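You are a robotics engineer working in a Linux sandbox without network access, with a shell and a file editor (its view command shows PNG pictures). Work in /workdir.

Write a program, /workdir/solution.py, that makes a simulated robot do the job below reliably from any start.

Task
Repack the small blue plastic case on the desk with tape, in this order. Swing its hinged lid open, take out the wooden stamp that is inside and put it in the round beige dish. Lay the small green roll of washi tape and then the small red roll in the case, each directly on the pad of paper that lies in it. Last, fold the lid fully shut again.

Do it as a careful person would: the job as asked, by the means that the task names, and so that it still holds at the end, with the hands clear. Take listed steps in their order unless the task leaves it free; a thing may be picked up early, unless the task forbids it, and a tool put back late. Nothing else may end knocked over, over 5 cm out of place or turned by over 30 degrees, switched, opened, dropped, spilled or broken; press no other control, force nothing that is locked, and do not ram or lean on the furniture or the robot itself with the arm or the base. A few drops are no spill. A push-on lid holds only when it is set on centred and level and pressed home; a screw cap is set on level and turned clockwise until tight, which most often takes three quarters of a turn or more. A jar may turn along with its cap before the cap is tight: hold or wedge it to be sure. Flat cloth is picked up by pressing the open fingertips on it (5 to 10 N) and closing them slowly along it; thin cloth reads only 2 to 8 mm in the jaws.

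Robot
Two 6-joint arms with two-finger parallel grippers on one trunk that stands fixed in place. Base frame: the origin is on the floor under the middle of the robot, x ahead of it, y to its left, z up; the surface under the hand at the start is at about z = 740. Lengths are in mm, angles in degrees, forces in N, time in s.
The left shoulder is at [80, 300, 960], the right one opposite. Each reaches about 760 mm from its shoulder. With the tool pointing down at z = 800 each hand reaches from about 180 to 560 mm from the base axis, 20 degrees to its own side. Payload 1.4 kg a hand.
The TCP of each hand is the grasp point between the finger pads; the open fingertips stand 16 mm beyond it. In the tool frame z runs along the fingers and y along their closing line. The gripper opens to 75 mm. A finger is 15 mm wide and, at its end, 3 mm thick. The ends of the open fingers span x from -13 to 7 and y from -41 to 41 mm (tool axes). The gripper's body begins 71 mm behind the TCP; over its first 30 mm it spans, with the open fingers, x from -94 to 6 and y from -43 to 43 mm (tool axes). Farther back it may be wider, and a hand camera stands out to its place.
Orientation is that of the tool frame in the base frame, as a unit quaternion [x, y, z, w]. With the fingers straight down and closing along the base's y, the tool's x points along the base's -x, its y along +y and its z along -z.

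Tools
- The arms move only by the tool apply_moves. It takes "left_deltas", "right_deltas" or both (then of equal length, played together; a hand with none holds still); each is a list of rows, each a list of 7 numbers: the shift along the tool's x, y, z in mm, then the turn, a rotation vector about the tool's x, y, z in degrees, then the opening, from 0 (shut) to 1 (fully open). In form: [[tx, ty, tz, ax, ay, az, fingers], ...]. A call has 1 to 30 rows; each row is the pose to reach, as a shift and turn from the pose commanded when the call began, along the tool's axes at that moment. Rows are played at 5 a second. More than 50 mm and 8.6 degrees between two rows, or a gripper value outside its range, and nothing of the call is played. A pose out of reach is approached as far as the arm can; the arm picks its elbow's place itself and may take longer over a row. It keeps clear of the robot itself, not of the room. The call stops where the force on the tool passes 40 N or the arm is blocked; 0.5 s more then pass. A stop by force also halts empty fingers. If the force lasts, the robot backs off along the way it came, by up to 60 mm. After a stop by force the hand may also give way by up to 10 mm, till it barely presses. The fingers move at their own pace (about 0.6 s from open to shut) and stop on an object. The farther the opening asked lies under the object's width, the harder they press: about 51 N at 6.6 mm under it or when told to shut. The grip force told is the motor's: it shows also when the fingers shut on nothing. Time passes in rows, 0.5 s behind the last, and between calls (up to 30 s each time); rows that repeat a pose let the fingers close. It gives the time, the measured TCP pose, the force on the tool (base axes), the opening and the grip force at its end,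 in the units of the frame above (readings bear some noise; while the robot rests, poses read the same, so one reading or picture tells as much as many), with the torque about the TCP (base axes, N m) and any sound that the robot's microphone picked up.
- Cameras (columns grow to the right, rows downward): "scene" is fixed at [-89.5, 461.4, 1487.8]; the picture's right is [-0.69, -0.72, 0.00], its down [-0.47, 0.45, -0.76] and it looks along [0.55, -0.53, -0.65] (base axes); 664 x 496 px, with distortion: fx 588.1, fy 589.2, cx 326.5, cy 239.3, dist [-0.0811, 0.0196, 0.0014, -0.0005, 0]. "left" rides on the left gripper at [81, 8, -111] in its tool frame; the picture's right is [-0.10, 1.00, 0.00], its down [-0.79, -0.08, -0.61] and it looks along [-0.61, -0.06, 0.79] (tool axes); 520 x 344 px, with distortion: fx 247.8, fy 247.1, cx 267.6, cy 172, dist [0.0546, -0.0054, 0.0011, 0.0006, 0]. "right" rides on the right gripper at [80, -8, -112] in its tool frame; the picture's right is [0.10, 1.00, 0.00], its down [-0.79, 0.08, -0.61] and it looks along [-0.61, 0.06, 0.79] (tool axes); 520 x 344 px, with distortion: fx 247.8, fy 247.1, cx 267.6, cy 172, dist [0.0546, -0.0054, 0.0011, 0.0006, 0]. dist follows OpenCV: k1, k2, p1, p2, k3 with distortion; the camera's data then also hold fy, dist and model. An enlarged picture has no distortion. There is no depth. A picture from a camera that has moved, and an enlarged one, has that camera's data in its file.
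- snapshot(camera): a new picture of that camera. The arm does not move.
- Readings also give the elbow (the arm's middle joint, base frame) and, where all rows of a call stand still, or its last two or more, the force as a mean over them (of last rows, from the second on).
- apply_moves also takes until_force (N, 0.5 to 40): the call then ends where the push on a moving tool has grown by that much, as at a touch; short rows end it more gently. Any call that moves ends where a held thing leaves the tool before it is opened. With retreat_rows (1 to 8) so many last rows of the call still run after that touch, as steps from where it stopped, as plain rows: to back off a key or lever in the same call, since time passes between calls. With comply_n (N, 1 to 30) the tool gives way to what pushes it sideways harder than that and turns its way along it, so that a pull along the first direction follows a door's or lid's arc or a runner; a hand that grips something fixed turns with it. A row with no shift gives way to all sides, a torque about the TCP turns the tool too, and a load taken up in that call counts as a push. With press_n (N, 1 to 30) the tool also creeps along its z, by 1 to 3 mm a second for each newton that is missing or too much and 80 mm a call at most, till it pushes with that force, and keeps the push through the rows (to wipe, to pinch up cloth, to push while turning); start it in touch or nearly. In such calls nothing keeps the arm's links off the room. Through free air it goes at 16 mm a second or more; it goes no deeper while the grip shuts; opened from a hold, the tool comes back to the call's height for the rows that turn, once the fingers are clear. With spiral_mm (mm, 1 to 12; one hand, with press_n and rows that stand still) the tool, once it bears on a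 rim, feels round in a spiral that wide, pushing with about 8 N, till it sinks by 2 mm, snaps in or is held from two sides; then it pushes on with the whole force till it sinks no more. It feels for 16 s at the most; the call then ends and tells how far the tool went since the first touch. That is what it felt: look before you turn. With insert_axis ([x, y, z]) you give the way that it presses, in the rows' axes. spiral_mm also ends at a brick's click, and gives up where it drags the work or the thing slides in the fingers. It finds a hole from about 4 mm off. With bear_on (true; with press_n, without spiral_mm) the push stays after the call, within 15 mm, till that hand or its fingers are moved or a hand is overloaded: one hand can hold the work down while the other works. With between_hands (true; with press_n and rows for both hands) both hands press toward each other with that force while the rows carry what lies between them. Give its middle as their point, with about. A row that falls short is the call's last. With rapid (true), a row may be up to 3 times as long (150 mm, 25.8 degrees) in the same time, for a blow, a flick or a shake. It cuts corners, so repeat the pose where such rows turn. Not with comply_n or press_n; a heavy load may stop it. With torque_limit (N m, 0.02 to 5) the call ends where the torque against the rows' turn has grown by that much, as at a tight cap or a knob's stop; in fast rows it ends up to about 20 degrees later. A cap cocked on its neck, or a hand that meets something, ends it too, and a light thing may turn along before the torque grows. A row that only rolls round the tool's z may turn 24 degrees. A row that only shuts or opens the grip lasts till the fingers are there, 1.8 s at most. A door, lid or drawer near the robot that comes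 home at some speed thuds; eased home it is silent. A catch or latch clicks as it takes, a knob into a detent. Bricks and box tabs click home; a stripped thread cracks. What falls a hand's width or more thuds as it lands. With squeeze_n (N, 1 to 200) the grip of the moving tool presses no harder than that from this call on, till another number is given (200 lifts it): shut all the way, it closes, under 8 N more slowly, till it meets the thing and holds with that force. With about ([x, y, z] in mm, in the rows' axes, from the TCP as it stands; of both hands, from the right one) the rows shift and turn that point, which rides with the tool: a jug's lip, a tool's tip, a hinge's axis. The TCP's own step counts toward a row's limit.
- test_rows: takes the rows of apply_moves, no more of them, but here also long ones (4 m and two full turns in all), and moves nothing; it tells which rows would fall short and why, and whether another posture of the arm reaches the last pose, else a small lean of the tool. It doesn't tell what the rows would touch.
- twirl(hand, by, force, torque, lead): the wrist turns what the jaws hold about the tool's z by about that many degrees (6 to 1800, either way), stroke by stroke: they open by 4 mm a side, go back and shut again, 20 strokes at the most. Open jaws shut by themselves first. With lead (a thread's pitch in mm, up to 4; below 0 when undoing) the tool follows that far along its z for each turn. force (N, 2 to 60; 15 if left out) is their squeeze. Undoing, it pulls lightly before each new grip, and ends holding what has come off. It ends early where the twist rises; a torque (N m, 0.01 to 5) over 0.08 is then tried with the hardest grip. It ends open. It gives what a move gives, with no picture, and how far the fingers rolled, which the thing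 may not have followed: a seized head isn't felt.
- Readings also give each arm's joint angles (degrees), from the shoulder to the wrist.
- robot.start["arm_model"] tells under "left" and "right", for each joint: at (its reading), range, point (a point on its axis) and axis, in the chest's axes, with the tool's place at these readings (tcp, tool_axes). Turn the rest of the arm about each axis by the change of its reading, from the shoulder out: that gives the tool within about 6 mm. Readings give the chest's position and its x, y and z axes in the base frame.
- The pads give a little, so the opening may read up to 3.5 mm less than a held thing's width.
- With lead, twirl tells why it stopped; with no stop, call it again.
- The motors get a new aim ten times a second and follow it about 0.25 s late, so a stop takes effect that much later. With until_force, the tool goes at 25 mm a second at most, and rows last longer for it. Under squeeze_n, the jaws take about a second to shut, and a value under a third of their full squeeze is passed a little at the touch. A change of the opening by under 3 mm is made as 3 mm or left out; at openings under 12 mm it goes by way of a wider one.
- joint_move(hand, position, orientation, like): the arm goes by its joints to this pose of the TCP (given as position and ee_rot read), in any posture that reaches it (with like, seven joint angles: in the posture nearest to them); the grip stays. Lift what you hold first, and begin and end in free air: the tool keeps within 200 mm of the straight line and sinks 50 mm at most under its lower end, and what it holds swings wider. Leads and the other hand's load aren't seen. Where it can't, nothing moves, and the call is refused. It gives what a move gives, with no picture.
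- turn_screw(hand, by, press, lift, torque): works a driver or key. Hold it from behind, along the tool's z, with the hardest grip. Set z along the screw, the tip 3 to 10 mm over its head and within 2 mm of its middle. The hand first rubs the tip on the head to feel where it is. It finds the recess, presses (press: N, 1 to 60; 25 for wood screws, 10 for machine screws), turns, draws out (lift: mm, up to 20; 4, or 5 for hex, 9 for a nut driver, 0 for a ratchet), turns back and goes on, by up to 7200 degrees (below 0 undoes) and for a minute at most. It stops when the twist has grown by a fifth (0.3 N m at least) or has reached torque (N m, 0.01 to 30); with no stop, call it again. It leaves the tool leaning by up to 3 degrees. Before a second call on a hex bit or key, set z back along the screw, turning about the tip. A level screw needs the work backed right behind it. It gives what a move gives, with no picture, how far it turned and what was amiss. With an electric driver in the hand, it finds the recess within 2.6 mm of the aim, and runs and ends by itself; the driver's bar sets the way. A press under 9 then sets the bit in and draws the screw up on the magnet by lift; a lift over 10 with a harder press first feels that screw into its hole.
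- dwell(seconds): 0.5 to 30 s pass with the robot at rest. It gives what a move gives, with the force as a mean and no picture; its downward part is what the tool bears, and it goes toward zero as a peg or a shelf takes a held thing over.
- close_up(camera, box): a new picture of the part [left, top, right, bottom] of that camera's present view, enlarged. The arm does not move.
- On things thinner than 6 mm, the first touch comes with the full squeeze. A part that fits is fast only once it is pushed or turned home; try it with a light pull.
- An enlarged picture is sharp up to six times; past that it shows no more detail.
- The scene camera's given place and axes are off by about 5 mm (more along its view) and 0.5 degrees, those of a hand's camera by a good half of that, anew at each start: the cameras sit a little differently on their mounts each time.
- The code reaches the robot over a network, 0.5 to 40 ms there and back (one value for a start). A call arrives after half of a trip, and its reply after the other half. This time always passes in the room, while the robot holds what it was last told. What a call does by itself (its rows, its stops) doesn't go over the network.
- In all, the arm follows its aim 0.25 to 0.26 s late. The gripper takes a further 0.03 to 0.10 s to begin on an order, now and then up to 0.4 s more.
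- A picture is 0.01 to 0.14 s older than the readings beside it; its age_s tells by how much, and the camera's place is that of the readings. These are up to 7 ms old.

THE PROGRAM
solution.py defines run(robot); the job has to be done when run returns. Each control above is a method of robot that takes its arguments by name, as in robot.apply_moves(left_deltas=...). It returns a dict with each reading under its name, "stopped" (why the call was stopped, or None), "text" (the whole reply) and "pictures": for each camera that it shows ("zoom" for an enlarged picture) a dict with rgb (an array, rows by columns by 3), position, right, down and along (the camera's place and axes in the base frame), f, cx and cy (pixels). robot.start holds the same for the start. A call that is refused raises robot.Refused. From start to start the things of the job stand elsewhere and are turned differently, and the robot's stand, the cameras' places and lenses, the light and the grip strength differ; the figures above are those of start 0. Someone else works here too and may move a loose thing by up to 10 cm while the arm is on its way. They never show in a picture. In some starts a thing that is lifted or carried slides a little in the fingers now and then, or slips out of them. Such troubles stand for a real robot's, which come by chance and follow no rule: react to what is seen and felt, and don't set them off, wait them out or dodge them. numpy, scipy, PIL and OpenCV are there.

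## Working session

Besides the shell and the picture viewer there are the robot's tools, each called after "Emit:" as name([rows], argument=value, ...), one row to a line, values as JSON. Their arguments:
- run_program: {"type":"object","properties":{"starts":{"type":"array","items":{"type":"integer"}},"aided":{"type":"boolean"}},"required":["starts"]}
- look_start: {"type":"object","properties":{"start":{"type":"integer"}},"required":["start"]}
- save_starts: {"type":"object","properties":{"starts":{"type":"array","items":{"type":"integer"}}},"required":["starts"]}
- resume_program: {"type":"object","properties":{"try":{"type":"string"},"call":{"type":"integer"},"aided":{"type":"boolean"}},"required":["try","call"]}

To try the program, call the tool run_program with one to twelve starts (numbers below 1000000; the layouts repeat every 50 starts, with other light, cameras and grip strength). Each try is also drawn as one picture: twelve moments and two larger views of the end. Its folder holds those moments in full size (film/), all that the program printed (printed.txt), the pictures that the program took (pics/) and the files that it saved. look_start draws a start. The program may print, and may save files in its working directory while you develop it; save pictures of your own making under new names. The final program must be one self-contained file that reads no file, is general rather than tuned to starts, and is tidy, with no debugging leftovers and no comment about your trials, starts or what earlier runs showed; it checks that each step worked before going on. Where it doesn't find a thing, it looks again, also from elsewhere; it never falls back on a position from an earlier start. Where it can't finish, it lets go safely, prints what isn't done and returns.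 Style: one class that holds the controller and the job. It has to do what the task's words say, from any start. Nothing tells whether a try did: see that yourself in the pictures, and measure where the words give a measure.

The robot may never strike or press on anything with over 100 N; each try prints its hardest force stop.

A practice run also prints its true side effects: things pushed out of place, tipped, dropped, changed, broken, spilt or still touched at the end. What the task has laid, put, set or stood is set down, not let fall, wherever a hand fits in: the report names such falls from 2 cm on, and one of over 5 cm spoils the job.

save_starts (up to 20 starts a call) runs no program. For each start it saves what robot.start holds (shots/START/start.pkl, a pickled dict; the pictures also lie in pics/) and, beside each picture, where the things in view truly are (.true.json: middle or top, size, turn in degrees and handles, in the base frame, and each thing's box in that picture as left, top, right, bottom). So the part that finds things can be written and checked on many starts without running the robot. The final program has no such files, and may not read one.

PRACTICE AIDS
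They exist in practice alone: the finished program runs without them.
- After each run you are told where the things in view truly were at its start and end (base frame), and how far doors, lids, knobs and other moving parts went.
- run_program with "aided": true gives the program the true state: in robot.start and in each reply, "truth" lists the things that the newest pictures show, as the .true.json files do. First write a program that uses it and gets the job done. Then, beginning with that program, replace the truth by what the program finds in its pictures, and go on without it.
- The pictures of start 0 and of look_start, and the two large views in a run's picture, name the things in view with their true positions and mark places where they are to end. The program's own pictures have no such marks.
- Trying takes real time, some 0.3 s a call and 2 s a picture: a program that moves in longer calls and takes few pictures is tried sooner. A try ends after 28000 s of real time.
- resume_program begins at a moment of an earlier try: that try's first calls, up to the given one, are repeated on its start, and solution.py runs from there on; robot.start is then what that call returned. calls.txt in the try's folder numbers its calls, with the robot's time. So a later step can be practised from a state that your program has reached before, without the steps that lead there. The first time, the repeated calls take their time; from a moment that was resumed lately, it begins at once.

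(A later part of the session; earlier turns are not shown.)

```bash
cd /workdir; ls; ls tools runs; wc -l tools/*; cat tools/exp.py
```

```text
pics
runs
shots
solution.py
start0
tools
view
runs:
003_start9
004_start9
005_start9
006_start0
006_start21
006_start4
007_start0
008_start3
009_start3

tools:
base.py
bundle1.py
exp.py
fing.py
fingfit.py
fit1.py
geo.py
kin.py
mont.py
sheet.py
stiff.py
summ.py
   60 tools/base.py
   33 tools/bundle1.py
  209 tools/exp.py
   18 tools/fing.py
   40 tools/fingfit.py
   98 tools/fit1.py
   24 tools/geo.py
   26 tools/kin.py
    9 tools/mont.py
   11 tools/sheet.py
   21 tools/stiff.py
   15 tools/summ.py
  564 total
import numpy as np, pickle, cv2
from scipy.spatial.transform import Rotation as Rot

DOWN = np.diag([-1.0, 1.0, -1.0])
def rot(axis, deg):
    return Rot.from_euler(axis, deg, degrees=True).as_matrix()
def pose(yaw=0, pitch=0, roll=0):
    # pitch>0: fingers point outward (+x before yaw)
    return rot('z', yaw) @ rot('y', -pitch) @ DOWN @ rot('z', roll)

class Dev:
    def __init__(s, robot):
        s.r = robot; s.last = robot.start; s.log = []
        s.cmd = {h: s.meas(h) for h in ('left', 'right')}
        s.grip = {h: min(1.0, s.last[h + '_width'] / 75) for h in ('left', 'right')}
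        s.rec('start', robot.start)
    def rec(s, tag, rep):
        s.log.append((tag, {k: v for k, v in rep.items()}))
        if 'left_position' in rep: s.last = rep
        return rep
    def say(s,*a):
        print(*a,file=open('out.txt','a'))
    def save(s):
        pickle.dump(s.log, open('log.pkl', 'wb'))
    def meas(s, h):
        return np.array(s.last[h + '_position'], float), Rot.from_quat(s.last[h + '_ee_rot']).as_matrix()
    def path(s, h, pts, step=35, turn=7, hold=0, tag='', **kw):
        p0, R0 = s.cmd[h]; rows = []; p, R, g = p0, R0, s.grip[h]; poses = []
        for q in pts:
            p1 = np.array(q[0], float); R1 = q[1] if len(q) > 1 and q[1] is not None else R; g1 = q[2] if len(q) > 2 else g
            rv = Rot.from_matrix(R.T @ R1).as_rotvec()
            n = max(1, int(np.ceil(np.linalg.norm(p1 - p) / step)), int(np.ceil(np.degrees(np.linalg.norm(rv)) / turn)))
            for i in range(1, n + 1):
                poses.append((p + (p1 - p) * i / n, R @ Rot.from_rotvec(rv * i / n).as_matrix(), g1))
            p, R, g = p1, R1, g1
        poses += [poses[-1]] * hold
        for i in range(0, len(poses), 30):
            p0, R0 = s.cmd[h]
            rows = [[*map(float, R0.T @ (p - p0)), *map(float, Rot.from_matrix(R0.T @ R).as_rotvec(degrees=True)), float(g)] for p, R, g in poses[i:i + 30]]
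            rep = s.rec(tag or 'move', s.r.apply_moves(**{h + '_deltas': rows}, **kw))
            s.cmd[h] = poses[i:i + 30][-1][:2]; s.grip[h] = poses[i:i + 30][-1][2]
            s.log[-1][1]['cmd'] = dict(s.cmd)
            short=[l for l in rep['text'].split('\n') if 'out of reach' in l]
            if rep['stopped'] or short:
                s.say('STOPPED', rep['stopped'], short); s.cmd[h] = s.meas(h); break
        mp, mR = s.meas(h)
        s.say(tag, h[0], rep['t'], 'cmd', p.round(0), 'err', (mp - p).round(1), 'F', rep[h + '_force'], 'w', rep[h + '_width'], rep[h + '_grip_force'], s.lid(), *s.sound(rep))
        return rep
    def sound(s, rep):
        return [l for l in rep['text'].split('\n') if not l.split(':')[0].startswith(('left', 'right', 'chest', 't'))]
    def lid(s):
        for t in s.last.get('truth', []):
            if t['name'].endswith('case lid'): return f"lid {t['now']} {t['pivot']} {t['axis']}"
    def snap(s, cam, tag=''):
        return s.rec(tag or 'snap', s.r.snapshot(camera=cam))
    def zoom(s, cam, box, tag=''):
        return s.rec(tag or 'zoom', s.r.close_up(camera=cam, box=[int(b) for b in box]))
    def truth(s, name):
        for tag, rep in s.log[::-1]:
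            L = [t for t in rep.get('truth', []) if t['name'].endswith(name)]
            if L: return L
import numpy as np, cv2, pickle
from scipy.spatial.transform import Rotation as Rot
np.set_printoptions(precision=1,suppress=True,linewidth=200)
def K(p): return np.array([[p['f'],0,p['cx']],[0,p.get('fy',p['f']),p['cy']],[0,0,1.]])
def D(p): return np.array(p.get('dist',np.zeros(5)),float)
def Rc(p): return Rot.from_matrix(np.array([p['right'],p['down'],p['along']]).T).as_matrix()
def rays(p,uv):
    n=cv2.undistortPoints(np.array(uv,float).reshape(-1,1,2),K(p),D(p)).reshape(-1,2)
    return np.c_[n,np.ones(len(n))]@Rc(p).T
def onz(p,uv,z):
    r=rays(p,uv); return p['position']+r*((z-p['position'][2])/r[:,2])[:,None]
def onx(p,uv,x):
    r=rays(p,uv); return p['position']+r*((x-p['position'][0])/r[:,0])[:,None]
def proj(p,X):
    c=(np.array(X,float).reshape(-1,3)-p['position'])@Rc(p)
    return cv2.projectPoints(c,np.zeros(3),np.zeros(3),K(p),D(p))[0].reshape(-1,2)
def pics(run):
    L=pickle.load(open(f'runs/{run}/log.pkl','rb'))
    return L
def pnp(p,X,uv):
    R=Rc(p).T; rv=cv2.Rodrigues(R)[0]; tv=(-R@p['position']).reshape(3,1)
    ok,rv,tv=cv2.solvePnP(np.array(X,float),np.array(uv,float),K(p),D(p),rv.copy(),tv.copy(),True)
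    R=cv2.Rodrigues(rv)[0]; q=dict(p); q['position']=(-R.T@tv).ravel(); q['right'],q['down'],q['along']=R
    return q
from scipy.optimize import least_squares
from scipy.ndimage import map_coordinates, gaussian_filter
def rrect(a,b,r,z,n=5):
    P=[]
    for sx,sy,t0 in((1,1,0),(-1,1,90),(-1,-1,180),(1,-1,270)):
        for t in np.radians(np.linspace(t0,t0+90,n)): P.append([sx*(a-r)+r*np.cos(t),sy*(b-r)+r*np.sin(t),z])
    return np.array(P)
def rect(x0,x1,y0,y1,z): return np.array([[x0,y0,z],[x1,y0,z],[x1,y1,z],[x0,y1,z]],float)
def circ(r,z,n=32):
    t=np.linspace(0,2*np.pi,n,endpoint=False); return np.c_[r*np.cos(t),r*np.sin(t),np.full(n,z)]
M0=dict(la=69.5,lb=79.5,lz0=56,lz1=59,ta=70,tb=79.7,ba=69.6,bb=79.7,r=11.5,bz=0.,labx=-70.1,labw=45.8,lz_lo=15.4,lz_hi=36.5)
def case_parts(m,ang=0):
    lid=np.vstack([rect(-m['la'],m['la'],-m['lb'],m['lb'],z) for z in(m['lz0'],m['lz1'])])
    lid=(lid-[72,0,57])@Rot.from_euler('y',ang,degrees=True).as_matrix().T+[72,0,57]
    body=np.vstack([rrect(m['ta'],m['tb'],m['r'],56),rrect(m['ba'],m['bb'],m['r'],m['bz'])])
    lab=np.array([[m['labx'],s*m['labw'],z] for s,z in((-1,m['lz_lo']),(1,m['lz_lo']),(1,m['lz_hi']),(-1,m['lz_hi']))])
    return [lid,body,lab]
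def pj(p,X):
    c=(X-p['position'])@p['R']; z=np.maximum(c[:,2],5); x,y=c[:,0]/z,c[:,1]/z; k1,k2,p1,p2,_=D(p); r=np.minimum(x*x+y*y,3); g=1+k1*r+k2*r*r
    return np.c_[p['f']*(x*g+2*p1*x*y+p2*(r+2*x*x))+p['cx'],p.get('fy',p['f'])*(y*g+p1*(r+2*y*y)+2*p2*x*y)+p['cy']]
def outline(p,parts,k,others,step=4):
    X=parts[k]; c=(X-p['position'])@p['R']
    if c[:,2].min()<10: return None
    n=(c[:,:2]/c[:,2:]*p['f']).astype(np.float32); idx=cv2.convexHull(n,returnPoints=False).ravel()
    I,Jj,T=[],[],[]
    for i,j in zip(idx,np.roll(idx,-1)):
        L=np.linalg.norm(n[i]-n[j]); m=int(L/step+0.7)
        for t in (np.arange(m)+.5)/max(m,1):
            if L>20 and min(t,1-t)*L<3: continue
            I.append(i);Jj.append(j);T.append(t)
    I,Jj,T=np.array(I,int),np.array(Jj,int),np.array(T)
    if len(T)==0: return None
    S=X[I]*(1-T[:,None])+X[Jj]*T[:,None]; u=pj(p,S); d=pj(p,S+(X[Jj]-X[I])*.01)-u
    nn=np.c_[d[:,1],-d[:,0]]; nn/=np.linalg.norm(nn,axis=1)[:,None]+1e-12
    keep=np.ones(len(u),bool); cs=(S-p['position'])@p['R']; ns=cs[:,:2]/cs[:,2:]*p['f']
    for o in others:
        c=(parts[o]-p['position'])@p['R']; h=cv2.convexHull((c[:,:2]/np.maximum(c[:,2:],5)*p['f']).astype(np.float32))
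        keep&=np.array([cv2.pointPolygonTest(h,(float(a),float(b)),True)<(-0.0 if o>k else -1.5)+(1.0 if o>k else 0) for a,b in ns])
    return I[keep],Jj[keep],T[keep],u[keep],nn[keep]
def search(F,V,u,n,w,thr,dark):
    s=np.arange(-w-2,w+2.1,.5); P=u[:,None]+n[:,None]*s[None,:,None]; H,W=F.shape
    f=map_coordinates(F,[P[...,1],P[...,0]],order=1,mode='nearest'); g=f[:,:-4]-f[:,4:]; ss=s[2:-2]
    k=np.argmax(g*np.exp(-.5*(ss/w)**2),1).clip(1,g.shape[1]-2); r=np.arange(len(k)); a,b,c=g[r,k-1],g[r,k],g[r,k+1]
    off=ss[k]+.25*np.clip((a-c)/(a-2*b+c-1e-9),-2,2); q=u+n*off[:,None]
    o=q+3*n; v=map_coordinates(V,[o[:,1],o[:,0]],order=1,mode='nearest')
    ok=(b>thr)&(q[:,0]>3)&(q[:,0]<W-4)&(q[:,1]>3)&(q[:,1]<H-4)&(v>dark)
    return q,ok
def feats(p):
    im=gaussian_filter(p['rgb'].astype(np.float32),(.7,.7,0)); V=im.max(2)
    flat=im.reshape(-1,3); sat=(flat.max(1)-flat.min(1))/(flat.max(1)+1); sel=(flat.max(1)>120)&(sat<.25)&(flat.max(1)<250)
    w=np.median(flat[sel],0); im=im/w
    R,G,B=im[...,0],im[...,1],im[...,2]
    return dict(blue=B-R,red=R-G,green=G-(R+B)/2,dish=R-B),im.mean(2)
def moved(p,tcp,x):
    r=Rot.from_rotvec(np.radians(x[3:6])).as_matrix(); q=dict(p); q['R']=r@p['R']; q['position']=tcp+x[:3]+r@(p['position']-tcp); return q
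def fitpic(p,tcp,c,m=M0,extra=(),ang=0):
    p=dict(p); p['R']=Rc(p); F,V=feats(p); x=np.zeros(6)
    parts=[a+c for a in case_parts(m,ang)]+[e[1] for e in extra]
    spec=[(0,[1],F['blue']),(1,[0],F['blue']),(2,[],-F['blue'])]+[(3+i,[0,1],F[e[0]]) for i,e in enumerate(extra)]
    for w in (25,18,10,6,3,2):
        q=moved(p,tcp,x); obs=[]
        for k,oth,f in spec:
            if k==2 and (w>6 or q['position'][0]>c[0]-130): continue
            o=outline(q,parts,k,oth)
            if o is None or len(o[0])==0: continue
            I,J,T,u,n=o; e,ok=search(f,V,u,n,w,.06,.5); obs.append((k,I[ok],J[ok],T[ok],e[ok],n[ok]))
        S=np.vstack([parts[k][I]*(1-T[:,None])+parts[k][J]*T[:,None] for k,I,J,T,e,n in obs]); E=np.vstack([o[4] for o in obs]); N=np.vstack([o[5] for o in obs])
        x=least_squares(lambda x:np.r_[((pj(moved(p,tcp,x),S)-E)*N).sum(1),x[:3]/10*w/2,x[3:]/4*w/2],x,loss='cauchy',f_scale=w/4).x
    q=moved(p,tcp,x); res=((pj(q,S)-E)*N).sum(1)
    return x,q,obs,res,S,E
def draw(p,q,S,E,sc=2):
    im=cv2.resize(p['rgb'][:,:,::-1],None,fx=sc,fy=sc,interpolation=cv2.INTER_CUBIC)
    for a in E: cv2.circle(im,tuple(((a+.5)*sc).astype(int)),2,(0,255,255),-1)
    for a in pj(q,S): cv2.circle(im,tuple(((a+.5)*sc).astype(int)),1,(0,0,255),-1)
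    return im
def extras(T):
    ex=[]
    for t in T:
        c=np.array([*t['centre'][:2],740.])
        if t['name']=='washi tape':
            for col in('red','green'): ex.append((col,np.vstack([circ(24,0),circ(24,15)])+c))
    return ex

class Exp(Dev):
    def calib(s,h,ang=0):
        tcp,R=s.meas(h); p=dict(s.snap(h)['pictures'][h]); p['position']=p['position']+R@s.mount[h]
        x,q,obs,res,S,E=fitpic(p,tcp,s.c,extra=extras(s.r.start['truth']),ang=ang); s.dx[h]=x; s.say('calib',x,len(res)); return x
    def read(s,h,p,R):
        return s.c+p-s.dx[h][:3], Rot.from_rotvec(-np.radians(s.dx[h][3:])).as_matrix()@R
    def go(s,h,pts,settle=0,**kw):
        P=[(*s.read(h,np.array(q[0],float),q[1]),*q[2:]) for q in pts]
        kw.setdefault('hold',1)
        r=s.path(h,P,**kw)
        for i in range(settle):
            e=P[-1][0]-s.meas(h)[0]
            if np.linalg.norm(e)<1.5: break
            r=s.path(h,[(s.cmd[h][0]+e,s.cmd[h][1])],hold=1,tag='settle')
        s.say('      at',(s.meas(h)[0]+s.dx[h][:3]-s.c).round(1),'want',np.round(pts[-1][0],1))
        return r
def onlid(a,r,n=0):
    a=np.radians(a); return np.array([72-r*np.cos(a)+n*np.sin(a),0,57+r*np.sin(a)+n*np.cos(a)])

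def turned(a,p,R):
    r=rot('y',a); return r@(np.array(p,float)-[72,0,57])+[72,0,57], r@R
def start(robot):
    d = Exp(robot); d.dx=dict(left=np.zeros(6),right=np.zeros(6))
    d.c = np.array(d.truth('paper pad')[0]['centre']); d.c[2] = 740
    d.mount={h:mount(robot.start,h) for h in('left','right')}; d.say(d.mount)
    return d

def mount(d,h):
    p=dict(d['pictures'][h]); R=Rot.from_quat(d[h+'_ee_rot']).as_matrix(); t=np.array(d[h+'_position'])
    p['R']=R.T@Rc(p); p['position']=R.T@(p['position']-t); F=-gaussian_filter(p['rgb'].astype(np.float32).max(2),.7)/255
    S=[];Dn=[];G=[]
    for sg in(1,-1):
        P=np.array([[6.3,5.2,0],[5.9,2.7,16],[5.9,0,16],[-5.3,0,16],[-22.3,0,-4]]); P[:,1]=sg*(P[:,1]+d[h+'_width']/2)
        for i,n in enumerate((8,2,5,10)):
            for t in np.linspace(.15,.85,n) if n>2 else (.35,.65): S.append(P[i]*(1-t)+P[i+1]*t); Dn.append(P[i+1]-P[i]); G.append(-sg)
    S,Dn,G=map(np.array,(S,Dn,G)); x=np.zeros(3)
    for w in(16,12,8,4,2):
        u=pj(p,S-x); dd=pj(p,S-x+.01*Dn)-u; n=np.c_[dd[:,1],-dd[:,0]]*G[:,None]; n/=np.linalg.norm(n,axis=1)[:,None]
        e,ok=search(F,np.ones_like(F),u,n,w,.08,0)
        x=least_squares(lambda x:np.r_[((pj(p,S-x)-e)*n).sum(1)[ok],x*w/16],x,loss='cauchy',f_scale=w/4).x
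    return x
```

```bash
cd /workdir; tail -n 90 solution.py; cat tools/kin.py; cat tools/stiff.py
```

```text
def feats(p):
    im=gaussian_filter(p['rgb'].astype(np.float32),(.7,.7,0)); V=im.max(2)
    flat=im.reshape(-1,3); sat=(flat.max(1)-flat.min(1))/(flat.max(1)+1); sel=(flat.max(1)>120)&(sat<.25)&(flat.max(1)<250)
    w=np.median(flat[sel],0); im=im/w
    R,G,B=im[...,0],im[...,1],im[...,2]
    return dict(blue=B-R,red=R-G,green=G-(R+B)/2,dish=R-B),im.mean(2)
def moved(p,tcp,x):
    r=Rot.from_rotvec(np.radians(x[3:6])).as_matrix(); q=dict(p); q['R']=r@p['R']; q['position']=tcp+x[:3]+r@(p['position']-tcp); return q
def fitpic(p,tcp,c,m=M0,extra=(),ang=0):
    p=dict(p); p['R']=Rc(p); F,V=feats(p); x=np.zeros(6)
    parts=[a+c for a in case_parts(m,ang)]+[e[1] for e in extra]
    spec=[(0,[1],F['blue']),(1,[0],F['blue']),(2,[],-F['blue'])]+[(3+i,[0,1],F[e[0]]) for i,e in enumerate(extra)]
    for w in (25,18,10,6,3,2):
        q=moved(p,tcp,x); obs=[]
        for k,oth,f in spec:
            if k==2 and (w>6 or q['position'][0]>c[0]-130): continue
            o=outline(q,parts,k,oth)
            if o is None or len(o[0])==0: continue
            I,J,T,u,n=o; e,ok=search(f,V,u,n,w,.06,.5); obs.append((k,I[ok],J[ok],T[ok],e[ok],n[ok]))
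        S=np.vstack([parts[k][I]*(1-T[:,None])+parts[k][J]*T[:,None] for k,I,J,T,e,n in obs]); E=np.vstack([o[4] for o in obs]); N=np.vstack([o[5] for o in obs])
        x=least_squares(lambda x:np.r_[((pj(moved(p,tcp,x),S)-E)*N).sum(1),x[:3]/10*w/2,x[3:]/4*w/2],x,loss='cauchy',f_scale=w/4).x
    q=moved(p,tcp,x); res=((pj(q,S)-E)*N).sum(1)
    return x,q,obs,res,S,E
def draw(p,q,S,E,sc=2):
    im=cv2.resize(p['rgb'][:,:,::-1],None,fx=sc,fy=sc,interpolation=cv2.INTER_CUBIC)
    for a in E: cv2.circle(im,tuple(((a+.5)*sc).astype(int)),2,(0,255,255),-1)
    for a in pj(q,S): cv2.circle(im,tuple(((a+.5)*sc).astype(int)),1,(0,0,255),-1)
    return im
def extras(T):
    ex=[]
    for t in T:
        c=np.array([*t['centre'][:2],740.])
        if t['name']=='washi tape':
            for col in('red','green'): ex.append((col,np.vstack([circ(24,0),circ(24,15)])+c))
    return ex

class Exp(Dev):
    def calib(s,h,ang=0):
        tcp,R=s.meas(h); p=dict(s.snap(h)['pictures'][h]); p['position']=p['position']+R@s.mount[h]
        x,q,obs,res,S,E=fitpic(p,tcp,s.c,extra=extras(s.r.start['truth']),ang=ang); s.dx[h]=x; s.say('calib',x,len(res)); return x
    def read(s,h,p,R):
        return s.c+p-s.dx[h][:3], Rot.from_rotvec(-np.radians(s.dx[h][3:])).as_matrix()@R
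    def go(s,h,pts,settle=0,**kw):
        P=[(*s.read(h,np.array(q[0],float),q[1]),*q[2:]) for q in pts]
        kw.setdefault('hold',1)
        r=s.path(h,P,**kw)
        for i in range(settle):
            e=P[-1][0]-s.meas(h)[0]
            if np.linalg.norm(e)<1.5: break
            r=s.path(h,[(s.cmd[h][0]+e,s.cmd[h][1])],hold=1,tag='settle')
        s.say('      at',(s.meas(h)[0]+s.dx[h][:3]-s.c).round(1),'want',np.round(pts[-1][0],1))
        return r
def onlid(a,r,n=0):
    a=np.radians(a); return np.array([72-r*np.cos(a)+n*np.sin(a),0,57+r*np.sin(a)+n*np.cos(a)])

def turned(a,p,R):
    r=rot('y',a); return r@(np.array(p,float)-[72,0,57])+[72,0,57], r@R
def start(robot):
    d = Exp(robot); d.dx=dict(left=np.zeros(6),right=np.zeros(6))
    d.c = np.array(d.truth('paper pad')[0]['centre']); d.c[2] = 740
    d.mount={h:mount(robot.start,h) for h in('left','right')}; d.say(d.mount)
    return d

def mount(d,h):
    p=dict(d['pictures'][h]); R=Rot.from_quat(d[h+'_ee_rot']).as_matrix(); t=np.array(d[h+'_position'])
    p['R']=R.T@Rc(p); p['position']=R.T@(p['position']-t); F=-gaussian_filter(p['rgb'].astype(np.float32).max(2),.7)/255
    S=[];Dn=[];G=[]
    for sg in(1,-1):
        P=np.array([[6.3,5.2,0],[5.9,2.7,16],[5.9,0,16],[-5.3,0,16],[-22.3,0,-4]]); P[:,1]=sg*(P[:,1]+d[h+'_width']/2)
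        for i,n in enumerate((8,2,5,10)):
            for t in np.linspace(.15,.85,n) if n>2 else (.35,.65): S.append(P[i]*(1-t)+P[i+1]*t); Dn.append(P[i+1]-P[i]); G.append(-sg)
    S,Dn,G=map(np.array,(S,Dn,G)); x=np.zeros(3)
    for w in(16,12,8,4,2):
        u=pj(p,S-x); dd=pj(p,S-x+.01*Dn)-u; n=np.c_[dd[:,1],-dd[:,0]]*G[:,None]; n/=np.linalg.norm(n,axis=1)[:,None]
        e,ok=search(F,np.ones_like(F),u,n,w,.08,0)
        x=least_squares(lambda x:np.r_[((pj(p,S-x)-e)*n).sum(1)[ok],x*w/16],x,loss='cauchy',f_scale=w/4).x
    return x
def run(robot):
    d = start(robot)
    h='left'; R=pose(0,30)
    d.go(h,[([-110,40,150],pose(-20,20)),([-110,0,105],R,0.8)],hold=2); d.calib(h)
    d.go(h,[([-95,0,85],R,0.8)],hold=2); d.calib(h)
    P=np.array([-85.,0,65])
    d.go(h,[(P+[-1,0,13],R,0.8)],hold=2,settle=3); d.snap(h)
    p=d.cmd[h][0]; d.path(h,[(p+[0,0,-13],None)],hold=2,step=4); d.say('at',d.meas(h)[0]+d.dx[h][:3]-d.c); d.snap(h)
    p=d.cmd[h][0]; d.path(h,[(p,None,0.)],hold=4,squeeze_n=10); d.snap(h)
    for a in (3,6,9,12,16,20):
        d.path(h,[(p+onlid(a,146)-onlid(0,146),None,0.)],step=3,hold=1); d.snap(h); d.say(d.lid(),d.last['left_moment'])
    d.snap('scene')
    d.save()
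import numpy as np, pickle
from scipy.spatial.transform import Rotation as Rot
from scipy.optimize import least_squares
np.set_printoptions(precision=1,suppress=True,linewidth=200)
M=pickle.load(open('/workdir/shots/0/start.pkl','rb'))['arm_model']
J=[0,1,3,4,5,6]
DOWN = np.diag([-1.0, 1.0, -1.0])
def rot(a,d): return Rot.from_euler(a,d,degrees=True).as_matrix()
def pose(yaw=0,pitch=0,roll=0): return rot('z',yaw)@rot('y',-pitch)@DOWN@rot('z',roll)
def fk(h,q,m=None,pts=False):
    m=m or M[h]; R=np.eye(3); t=np.zeros(3); P=[]
    for j,a in zip(J,q):
        ax=np.array(m['axis'][j]); ax=ax/np.linalg.norm(ax); p=np.array(m['point'][j])
        P.append(R@p+t+[0,0,960])
        r=Rot.from_rotvec(ax*np.radians(a-m['at'][j])).as_matrix()
        t=R@(p-r@p)+t; R=R@r
    T=Rot.from_matrix(np.array(m['tool_axes']).T).as_matrix()
    if pts: return np.array(P)
    return R@np.array(m['tcp'])+t+[0,0,960],R@T
def ik(h,p,R,q0=None):
    m=M[h]; lo,hi=np.array([m['range'][j] for j in J]).T
    q0=np.array([m['at'][j] for j in J]) if q0 is None else np.clip(q0,lo+.1,hi-.1)
    def f(q):
        a,B=fk(h,q); return np.r_[a-p,200*Rot.from_matrix(B@R.T).as_rotvec()]
    s=least_squares(f,q0,bounds=(lo,hi))
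    return s.x,np.linalg.norm(s.fun)
import sys; sys.path.insert(0,'/workdir/tools')
from geo import *
import kin
def jac(h,q):
    p,R=kin.fk(h,q); Jm=np.zeros((6,6))
    for i in range(6):
        d=np.zeros(6); d[i]=1e-3; a,A=kin.fk(h,q+d); Jm[:,i]=np.r_[(a-p)/1000,Rot.from_matrix(A@R.T).as_rotvec()]/np.radians(1e-3)
    return Jm
T=[];Dq=[]
for run in sys.argv[1:]:
    L=pics(run)
    for tag,r in L[2:]:
        if 'cmd' not in r: continue
        for h in('left','right'):
            if h+"_mean force" not in r and run[:3]!='008': continue
            q=np.array(r[h+'_joint angles'])[kin.J]; Jm=jac(h,q); p,R=r['cmd'][h]
            e=np.r_[(p-r[h+'_position'])/1000,Rot.from_matrix(R@Rot.from_quat(r[h+'_ee_rot']).as_matrix().T).as_rotvec()]
            Dq.append(np.linalg.solve(Jm,e)); T.append(-Jm.T@np.r_[r[h+'_force'],r[h+'_moment']])
T=np.array(T);Dq=np.array(Dq); np.set_printoptions(precision=2)
for i in range(6):
    A=np.c_[Dq[:,i],np.ones(len(T))]; k=np.linalg.lstsq(A,T[:,i],rcond=None)[0]; print(i+1,k,'corr',np.corrcoef(Dq[:,i],T[:,i])[0,1].round(2),'tau range',T[:,i].min().round(2),T[:,i].max().round(2),'dq deg',np.degrees([Dq[:,i].min(),Dq[:,i].max()]))
```

View /workdir/start0/pics/000_scene.png

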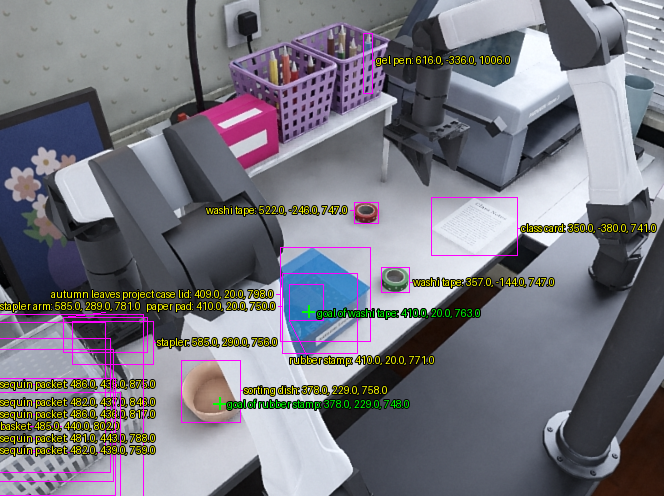

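```bash
cd /workdir; cat runs/009_start3/out.txt; ls runs/009_start3 runs/009_start3/*/ | head -70; cat runs/008_start3/out.txt
```

```text
{'left': array([ 5. ,  0.2, -4. ]), 'right': array([ 2.8, -2.1, -2.8])}
 l 3.2 cmd [350.  20. 845.] err [-0.5  0.8  5.1] F [0.9, 0.5, 1.2] w 60.1 0.0 lid -0.0 [532.0, 20.0, 797.0] [0.0, 1.0, 0.0]
      at [-110.5    0.8  110.1] want [-110    0  105]
calib [-3.7 -5.4  4.4 -1.  -2.3  1.8] 243
 l 4.4 cmd [369.  25. 821.] err [-4.4  4.3  1.1] F [-3.6, 2.5, 1.0] w 60.1 0.1 lid -0.0 [532.0, 20.0, 797.0] [0.0, 1.0, 0.0]
      at [-99.4   4.3  86.1] want [-95   0  85]
calib [-4.2 -6.2  3.9 -1.  -2.2  1.5] 230
 l 5.8 cmd [378.  26. 814.] err [-2.7  2.2  2. ] F [-6.1, 5.7, 0.2] w 60.1 0.0 lid -0.0 [532.0, 20.0, 797.0] [0.0, 1.0, 0.0]
settle l 6.7 cmd [381.  24. 812.] err [-2.3  1.4  2.6] F [-3.5, 3.0, 1.3] w 60.1 0.1 lid -0.0 [532.0, 20.0, 797.0] [0.0, 1.0, 0.0]
      at [-85.5  -0.8  78.5] want [-86.   0.  78.]
 l 8.5 cmd [381.  24. 799.] err [-1.2  0.4  8.8] F [-1.2, 2.1, 4.2] w 60.1 0.2 lid -0.0 [532.0, 20.0, 797.0] [0.0, 1.0, 0.0]
at [-84.4  -1.8  71.7]
 l 11.4 cmd [381.  24. 799.] err [ 0.8 -0.   8.7] F [-2.4, 1.4, 3.2] w 39.7 10.9 lid -0.0 [535.0, 19.0, 797.0] [0.0, 1.0, 0.0]
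 l 12.7 cmd [381.  24. 807.] err [ 0.5 -0.2  1.4] F [-2.7, 1.3, -0.2] w 39.7 11.0 lid 0.0 [535.0, 19.0, 797.0] [0.0, 1.0, 0.0]
lid 0.0 [535.0, 19.0, 797.0] [0.0, 1.0, 0.0] [-0.04, -0.14, 0.0]
 l 14.1 cmd [382.  24. 814.] err [-0.9 -0.1 -4.2] F [-1.3, 0.9, -2.3] w 39.7 10.7 lid 0.0 [534.0, 19.0, 797.0] [0.0, 1.0, 0.0]
lid 0.0 [534.0, 19.0, 797.0] [0.0, 1.0, 0.0] [-0.06, -0.1, 0.02]
 l 15.4 cmd [383.  24. 822.] err [-2.5  0.8 -9.3] F [1.2, -1.0, -3.2] w 39.7 11.1 lid 0.0 [532.0, 20.0, 798.0] [0.0, 1.0, 0.01]
lid 0.0 [532.0, 20.0, 798.0] [0.0, 1.0, 0.01] [-0.08, -0.1, 0.03]
 l 16.7 cmd [384.  24. 829.] err [ -5.8   2.5 -12.5] F [-0.3, 0.4, -4.2] w 39.7 11.1 lid 0.0 [530.0, 21.0, 798.0] [0.0, 1.0, 0.02]
lid 0.0 [530.0, 21.0, 798.0] [0.0, 1.0, 0.02] [-0.1, -0.01, 0.01]
 l 18.2 cmd [387.  24. 839.] err [ -5.9   2.8 -12.7] F [-0.7, -0.4, -3.5] w 39.7 11.3 lid 0.0 [531.0, 22.0, 797.0] [-0.01, 1.0, 0.01]
lid 0.0 [531.0, 22.0, 797.0] [-0.01, 1.0, 0.01] [-0.11, -0.09, 0.05]
 l 19.8 cmd [390.  24. 849.] err [ -6.8   2.3 -13.6] F [1.4, -1.1, -4.4] w 39.7 10.4 lid 0.0 [532.0, 22.0, 796.0] [-0.01, 1.0, 0.0]
lid 0.0 [532.0, 22.0, 796.0] [-0.01, 1.0, 0.0] [-0.15, -0.05, 0.09]
runs/009_start3:
calls.txt
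film
film.png
log.pkl
out.txt
pics
printed.txt
solution.py

runs/009_start3/film/:
00_0s.png
01_0s.png
02_6s.png
03_6s.png
04_11s.png
05_11s.png
06_17s.png
07_17s.png
08_20s.png
09_20s.png
10_20s.png
11_20s.png

runs/009_start3/pics/:
000_left.json
000_left.png
000_right.json
000_right.png
000_scene.json
000_scene.png
002_left.json
002_left.png
004_left.json
004_left.png
008_left.json
008_left.png
010_left.json
010_left.png
013_left.json
013_left.png
015_left.json
015_left.png
017_left.json
017_left.png
019_left.json
019_left.png
022_left.json
022_left.png
024_left.json
024_left.png
026_left.json
026_left.png
027_scene.json
027_scene.png
 r 2.5 cmd [350. -40. 870.] err [-3.3 -2.7  0. ] F [-3.2, -1.9, -0.5] w 75.0 0.0 lid -0.0 [532.0, 20.0, 797.0] [0.0, 1.0, 0.0]
      at [-113.3  -62.7  130. ] want [-110  -60  130]
calib [-4.4 -5.3  2.  -0.4 -0.9  0.8] 194
 r 5.6 cmd [409. -90. 788.] err [1.7 0.3 3.9] F [1.2, -0.2, 2.5] w 0.0 37.0 lid -0.0 [532.0, 20.0, 797.0] [0.0, 1.0, 0.0]
      at [ -53.3 -114.7   53.9] want [ -55 -115   50]
 l 8.7 cmd [350.  20. 840.] err [ 0.  -1.1  4.1] F [1.0, -0.4, 1.0] w 60.1 0.0 lid -0.0 [532.0, 20.0, 797.0] [0.0, 1.0, 0.0]
      at [-110.    -1.1  104.1] want [-110    0  100]
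calib [-10.2  -5.1   4.8  -1.3  -2.2   1.7] 229
 l 10.1 cmd [370.  25. 810.] err [-3.3  2.7  1.4] F [-2.6, 2.3, 1.2] w 60.1 0.1 lid -0.0 [532.0, 20.0, 797.0] [0.0, 1.0, 0.0]
      at [-103.3    2.7   76.4] want [-100    0   75]
calib [-11.   -6.    4.3  -1.2  -2.4   1.4] 173
 l 11.4 cmd [376.  26. 794.] err [-2.5  0.8  1.8] F [-2.8, 3.6, 0.7] w 60.1 0.0 lid -0.0 [532.0, 20.0, 797.0] [0.0, 1.0, 0.0]
settle l 12.3 cmd [379.  25. 792.] err [-2.9  0.5  2.1] F [-3.0, 1.9, 1.9] w 60.1 0.1 lid -0.0 [532.0, 20.0, 797.0] [0.0, 1.0, 0.0]
      at [-95.4  -0.4  58.2] want [-95   0  58]
 l 13.6 cmd [386.  26. 794.] err [-5.6  0.1  1.1] F [-4.0, 2.6, 0.7] w 60.1 0.0 lid -0.0 [534.0, 20.0, 797.0] [0.0, 1.0, 0.0]
settle l 14.5 cmd [391.  26. 793.] err [-4.6  0.9  1.3] F [-4.1, 3.5, 0.4] w 60.1 0.0 lid 0.0 [541.0, 20.0, 797.0] [0.0, 1.0, 0.0]
      at [-84.5   0.7  58.1] want [-85.5   0.   58. ]
 l 16.9 cmd [391.  26. 793.] err [-4.1  0.8  1.6] F [-2.3, 0.6, 0.4] w 39.3 36.3 lid -0.0 [542.0, 20.0, 797.0] [0.0, 1.0, 0.0]
 r 18.4 cmd [409. -75. 786.] err [-3.4 -2.   0.1] F [-4.5, -3.6, 2.6] w 0.0 36.7 lid -0.0 [542.0, 20.0, 797.0] [0.0, 1.0, 0.0]
      at [ -58.4 -102.    48.1] want [ -55. -100.   48.]
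   left [-2.3, 0.9, 0.9] [387.0, 26.6, 794.1]
 r 19.5 cmd [409. -65. 786.] err [-0.5 -8.3 -2.4] F [-2.3, -3.7, 2.0] w 0.0 36.8 lid -0.0 [542.0, 20.0, 797.0] [0.0, 1.0, 0.0]
      at [-55.5 -98.3  45.6] want [-55. -90.  48.]
   left [-1.9, 0.0, 1.8] [387.2, 26.7, 794.0]
 r 20.6 cmd [409. -55. 786.] err [  0.2 -13.7  -5.3] F [-3.5, -5.7, 0.9] w 0.0 36.9 lid -0.0 [545.0, 25.0, 797.0] [-0.01, 1.0, 0.0]
      at [-54.8 -93.7  42.7] want [-55. -80.  48.]
   left [-1.7, 1.4, 1.0] [388.7, 28.7, 794.1]
 r 21.7 cmd [409. -45. 786.] err [  4.5 -20.   -5.7] F [-1.8, -6.9, 1.7] w 0.0 37.0 lid -0.0 [546.0, 30.0, 797.0] [-0.01, 1.0, 0.0]
      at [-50.5 -90.   42.3] want [-55. -70.  48.]
   left [-1.4, 2.8, 1.4] [390.0, 31.3, 794.0]
 l 23.2 cmd [386.  26. 799.] err [ 1.   8.1 -4.4] F [0.8, 2.8, -1.8] w 39.3 36.3 lid 0.0 [543.0, 34.0, 798.0] [-0.02, 1.0, 0.01]
      at [-84.4   8.1  59.1] want [-85.4   0.   63.5]
lid 0.0 [543.0, 34.0, 798.0] [-0.02, 1.0, 0.01] [-3.5, -5.4, 1.1] [-0.3, -0.16, -0.01]
 l 24.6 cmd [386.  26. 805.] err [-2.9 11.8 -5.4] F [-2.3, 4.8, -1.7] w 39.3 36.5 lid 0.0 [540.0, 39.0, 800.0] [-0.03, 1.0, 0.04]
      at [-87.9  11.8  63.6] want [-85.   0.  69.]
lid 0.0 [540.0, 39.0, 800.0] [-0.03, 1.0, 0.04] [-4.2, -5.4, 1.6] [-0.19, -0.19, 0.06]
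 l 25.9 cmd [386.  26. 810.] err [-4.  13.8 -5.2] F [-2.1, 3.8, -0.9] w 39.5 36.8 lid 0.0 [539.0, 41.0, 800.0] [-0.03, 1.0, 0.04]
      at [-88.5  13.8  69.2] want [-84.5   0.   74.5]
lid 0.0 [539.0, 41.0, 800.0] [-0.03, 1.0, 0.04] [-3.6, -4.3, 0.9] [-0.09, -0.1, 0.07]
 l 27.2 cmd [387.  26. 816.] err [-4.4 14.4 -5.9] F [-3.6, 4.3, -1.4] w 39.5 37.0 lid 0.0 [539.0, 42.0, 801.0] [-0.03, 1.0, 0.05]
      at [-88.2  14.4  74. ] want [-83.8   0.   79.9]
lid 0.0 [539.0, 42.0, 801.0] [-0.03, 1.0, 0.05] [-3.6, -5.1, 0.7] [-0.14, -0.13, 0.09]
 l 28.5 cmd [388.  26. 821.] err [-4.6 15.  -6.8] F [-3.2, 4.0, -2.1] w 39.5 36.2 lid 0.0 [540.0, 43.0, 801.0] [-0.03, 1.0, 0.05]
      at [-87.5  15.   78.5] want [-82.9   0.   85.3]
lid 0.0 [540.0, 43.0, 801.0] [-0.03, 1.0, 0.05] [-3.2, -4.0, 1.2] [-0.12, -0.14, 0.04]
 l 30.1 cmd [390.  26. 829.] err [-6.5 15.9 -6.5] F [-3.8, 5.4, -1.4] w 39.5 36.2 lid 0.0 [539.0, 44.0, 801.0] [-0.02, 1.0, 0.06]
      at [-87.7  15.9  86.9] want [-81.2   0.   93.4]
lid 0.0 [539.0, 44.0, 801.0] [-0.02, 1.0, 0.06] [-2.5, -3.9, 1.8] [-0.11, -0.1, 0.08]
 l 31.6 cmd [392.  26. 837.] err [-7.2 17.1 -6.1] F [-3.6, 5.1, -2.5] w 39.5 36.6 lid 0.0 [539.0, 46.0, 801.0] [-0.02, 1.0, 0.07]
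      at [-86.3  17.1  95.2] want [-79.1   0.  101.4]
lid 0.0 [539.0, 46.0, 801.0] [-0.02, 1.0, 0.07] [-2.9, -4.1, 0.9] [-0.07, -0.09, 0.06]
 l 33.3 cmd [395.  26. 847.] err [-8.8 18.3 -7.1] F [-5.0, 6.2, -2.8] w 39.5 36.2 lid 0.0 [539.0, 47.0, 801.0] [-0.02, 1.0, 0.08]
      at [-84.4  18.3 104.7] want [-75.7   0.  111.8]
lid 0.0 [539.0, 47.0, 801.0] [-0.02, 1.0, 0.08] [-2.2, -3.8, 1.2] [0.02, -0.07, 0.08]
```

```bash
cd /workdir; python3 -c "
import json
d=json.load(open('shots/3/pics/000_scene.true.json'))
d=d if isinstance(d,list) else d.get('things',d)
for t in d:
    if any(k in t['name'] for k in('case','stamp','pad','dish','washi')): print(t)
"; cat runs/009_start3/calls.txt | head -20; cat runs/009_start3/printed.txt; python3 - <<'E'
import pickle
L=pickle.load(open('/workdir/runs/009_start3/log.pkl','rb'))
print(L[-3][1]['text']); print(L[1][1]['text'])
print(L[0][1]['arm_model']['left'])
E
```

```text
{'name': 'autumn leaves project case lid', 'centre': [459.0, 20.0, 798.0], 'handles': [[384.0, 20.0, 798.0]], 'moves': 'turns', 'axis': [0.0, 1.0, 0.0], 'pivot': [532.0, 20.0, 797.0], 'now': -0.0, 'shut_open': [0.0, 170.0], 'box': [203, 267, 347, 391]}
{'name': 'rubber stamp', 'centre': [460.0, 20.0, 771.0], 'size': [50.0, 36.0, 30.0], 'yaw': -180.0, 'tilt': 0, 'foot_top_z': [756.0, 786.0], 'box': [257, 312, 296, 353]}
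{'name': 'sorting dish', 'centre': [399.0, 187.0, 758.0], 'size': [96.0, 94.0, 36.0], 'yaw': 163.0, 'tilt': 0, 'foot_top_z': [740.0, 776.0], 'box': [358, 338, 420, 403]}
{'name': 'washi tape', 'centre': [410.0, -233.0, 747.0], 'size': [48.0, 48.0, 15.0], 'yaw': -90.0, 'tilt': 0, 'foot_top_z': [740.0, 755.0], 'box': [174, 221, 203, 249]}
{'name': 'paper pad', 'centre': [460.0, 20.0, 750.0], 'size': [130.0, 110.0, 12.0], 'yaw': -90.0, 'tilt': 0, 'foot_top_z': [744.0, 756.0], 'box': [221, 290, 334, 393]}
{'name': 'washi tape', 'centre': [489.0, -167.0, 747.0], 'size': [48.0, 48.0, 15.0], 'yaw': 136.0, 'tilt': 0, 'foot_top_z': [740.0, 755.0], 'box': [165, 271, 196, 301]}
1 3.2 s apply_moves
2 3.2 s snapshot
3 4.4 s apply_moves
4 4.4 s snapshot
5 5.8 s apply_moves
6 6.7 s apply_moves
7 6.7 s snapshot
8 8.5 s apply_moves
9 8.5 s snapshot
10 11.4 s apply_moves
11 11.4 s snapshot
12 12.7 s apply_moves
13 12.7 s snapshot
14 14.1 s apply_moves
15 14.1 s snapshot
16 15.4 s apply_moves
17 15.4 s snapshot
18 16.7 s apply_moves
19 16.7 s snapshot
20 18.2 s apply_moves
t: 19.8
left_position: [383.0, 26.3, 835.3]
left_ee_rot: [0.015, 0.974, 0.015, 0.228]
left_force: [1.4, -1.1, -4.4]
left_moment: [-0.15, -0.05, 0.09]
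left_width: 39.7
left_grip_force: 10.4
left_joint angles: [44.0, 30.2, 0.0, 100.5, 30.6, 108.9, 39.1]
left_elbow: [170.0, 194.0, 1187.9]
right_position: [397.7, -299.8, 884.5]
right_ee_rot: [-0.005, 1.0, -0.002, 0.001]
right_force: [-0.9, -0.5, -0.6]
right_moment: [-0.01, 0.0, 0.02]
right_width: 75.0
right_grip_force: 0.0
right_joint angles: [0.3, 26.8, 0.0, 93.3, 59.8, 90.3, -0.3]
right_elbow: [199.1, -299.1, 1196.1]
left joints allow a turn about the tool's z of: [160.0, -80.0]
chest position: [-0.1, -0.0, 959.9]
chest axes: [[1.0, 0.0, 0.0], [0.0, 1.0, 0.0], [0.0, 0.0, 1.0]]
t: 3.2
left_position: [349.5, 20.8, 850.1]
left_ee_rot: [0.001, 0.966, -0.007, 0.257]
left_force: [0.9, 0.5, 1.2]
left_mean force: [0.08, 0.2, 1.62]
left_moment: [0.0, 0.02, -0.02]
left_width: 60.1
left_grip_force: 0.0
left_joint angles: [48.5, 22.3, 0.0, 109.6, 26.7, 111.4, 44.3]
left_elbow: [139.8, 210.2, 1203.9]
right_position: [397.7, -299.7, 884.5]
right_ee_rot: [-0.005, 1.0, -0.002, 0.001]
right_force: [0.1, -0.6, -0.5]
right_mean force: [-0.02, 0.21, -0.27]
right_moment: [0.0, 0.04, 0.02]
right_width: 75.0
right_grip_force: 0.1
right_joint angles: [0.3, 26.8, 0.0, 93.3, 59.8, 90.3, -0.3]
right_elbow: [199.1, -299.1, 1196.1]
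left joints allow a turn about the tool's z of: [170.0, -70.0]
chest position: [-0.1, -0.0, 959.9]
chest axes: [[1.0, 0.0, 0.0], [0.0, 1.0, 0.0], [0.0, 0.0, 1.0]]
{'at': [0.27, 26.76, 0.0, 93.36, 59.97, 89.58, -0.27], 'range': [[-148.0, 173.0], [-88.0, 118.0], [0.0, 0.0], [2.0, 175.0], [-88.0, 88.0], [2.0, 178.0], [-118.0, 118.0]], 'point': [[60.0, 300.0, -40.9], [80.0, 299.9, 0.0], [80.0, 299.9, 0.0], [198.9, 299.3, 235.7], [440.9, 298.1, 164.7], [480.3, 298.0, 90.6], [440.7, 297.9, 55.4]], 'axis': [[0.0, 0.0, -1.0], [0.0048, 1.0, 0.0], [0.0, 0.0, 0.0], [0.0048, 1.0, 0.0], [0.0048, 1.0, 0.0], [1.0, -0.0048, -0.0015], [0.0016, 0.0073, 1.0]], 'slides': [False, False, False, False, False, False, False], 'tcp': [396.5, 297.4, -75.6], 'tool_axes': [[-1.0, 0.0094, 0.0015], [0.0094, 0.9999, -0.0073], [-0.0016, -0.0073, -1.0]]}
```

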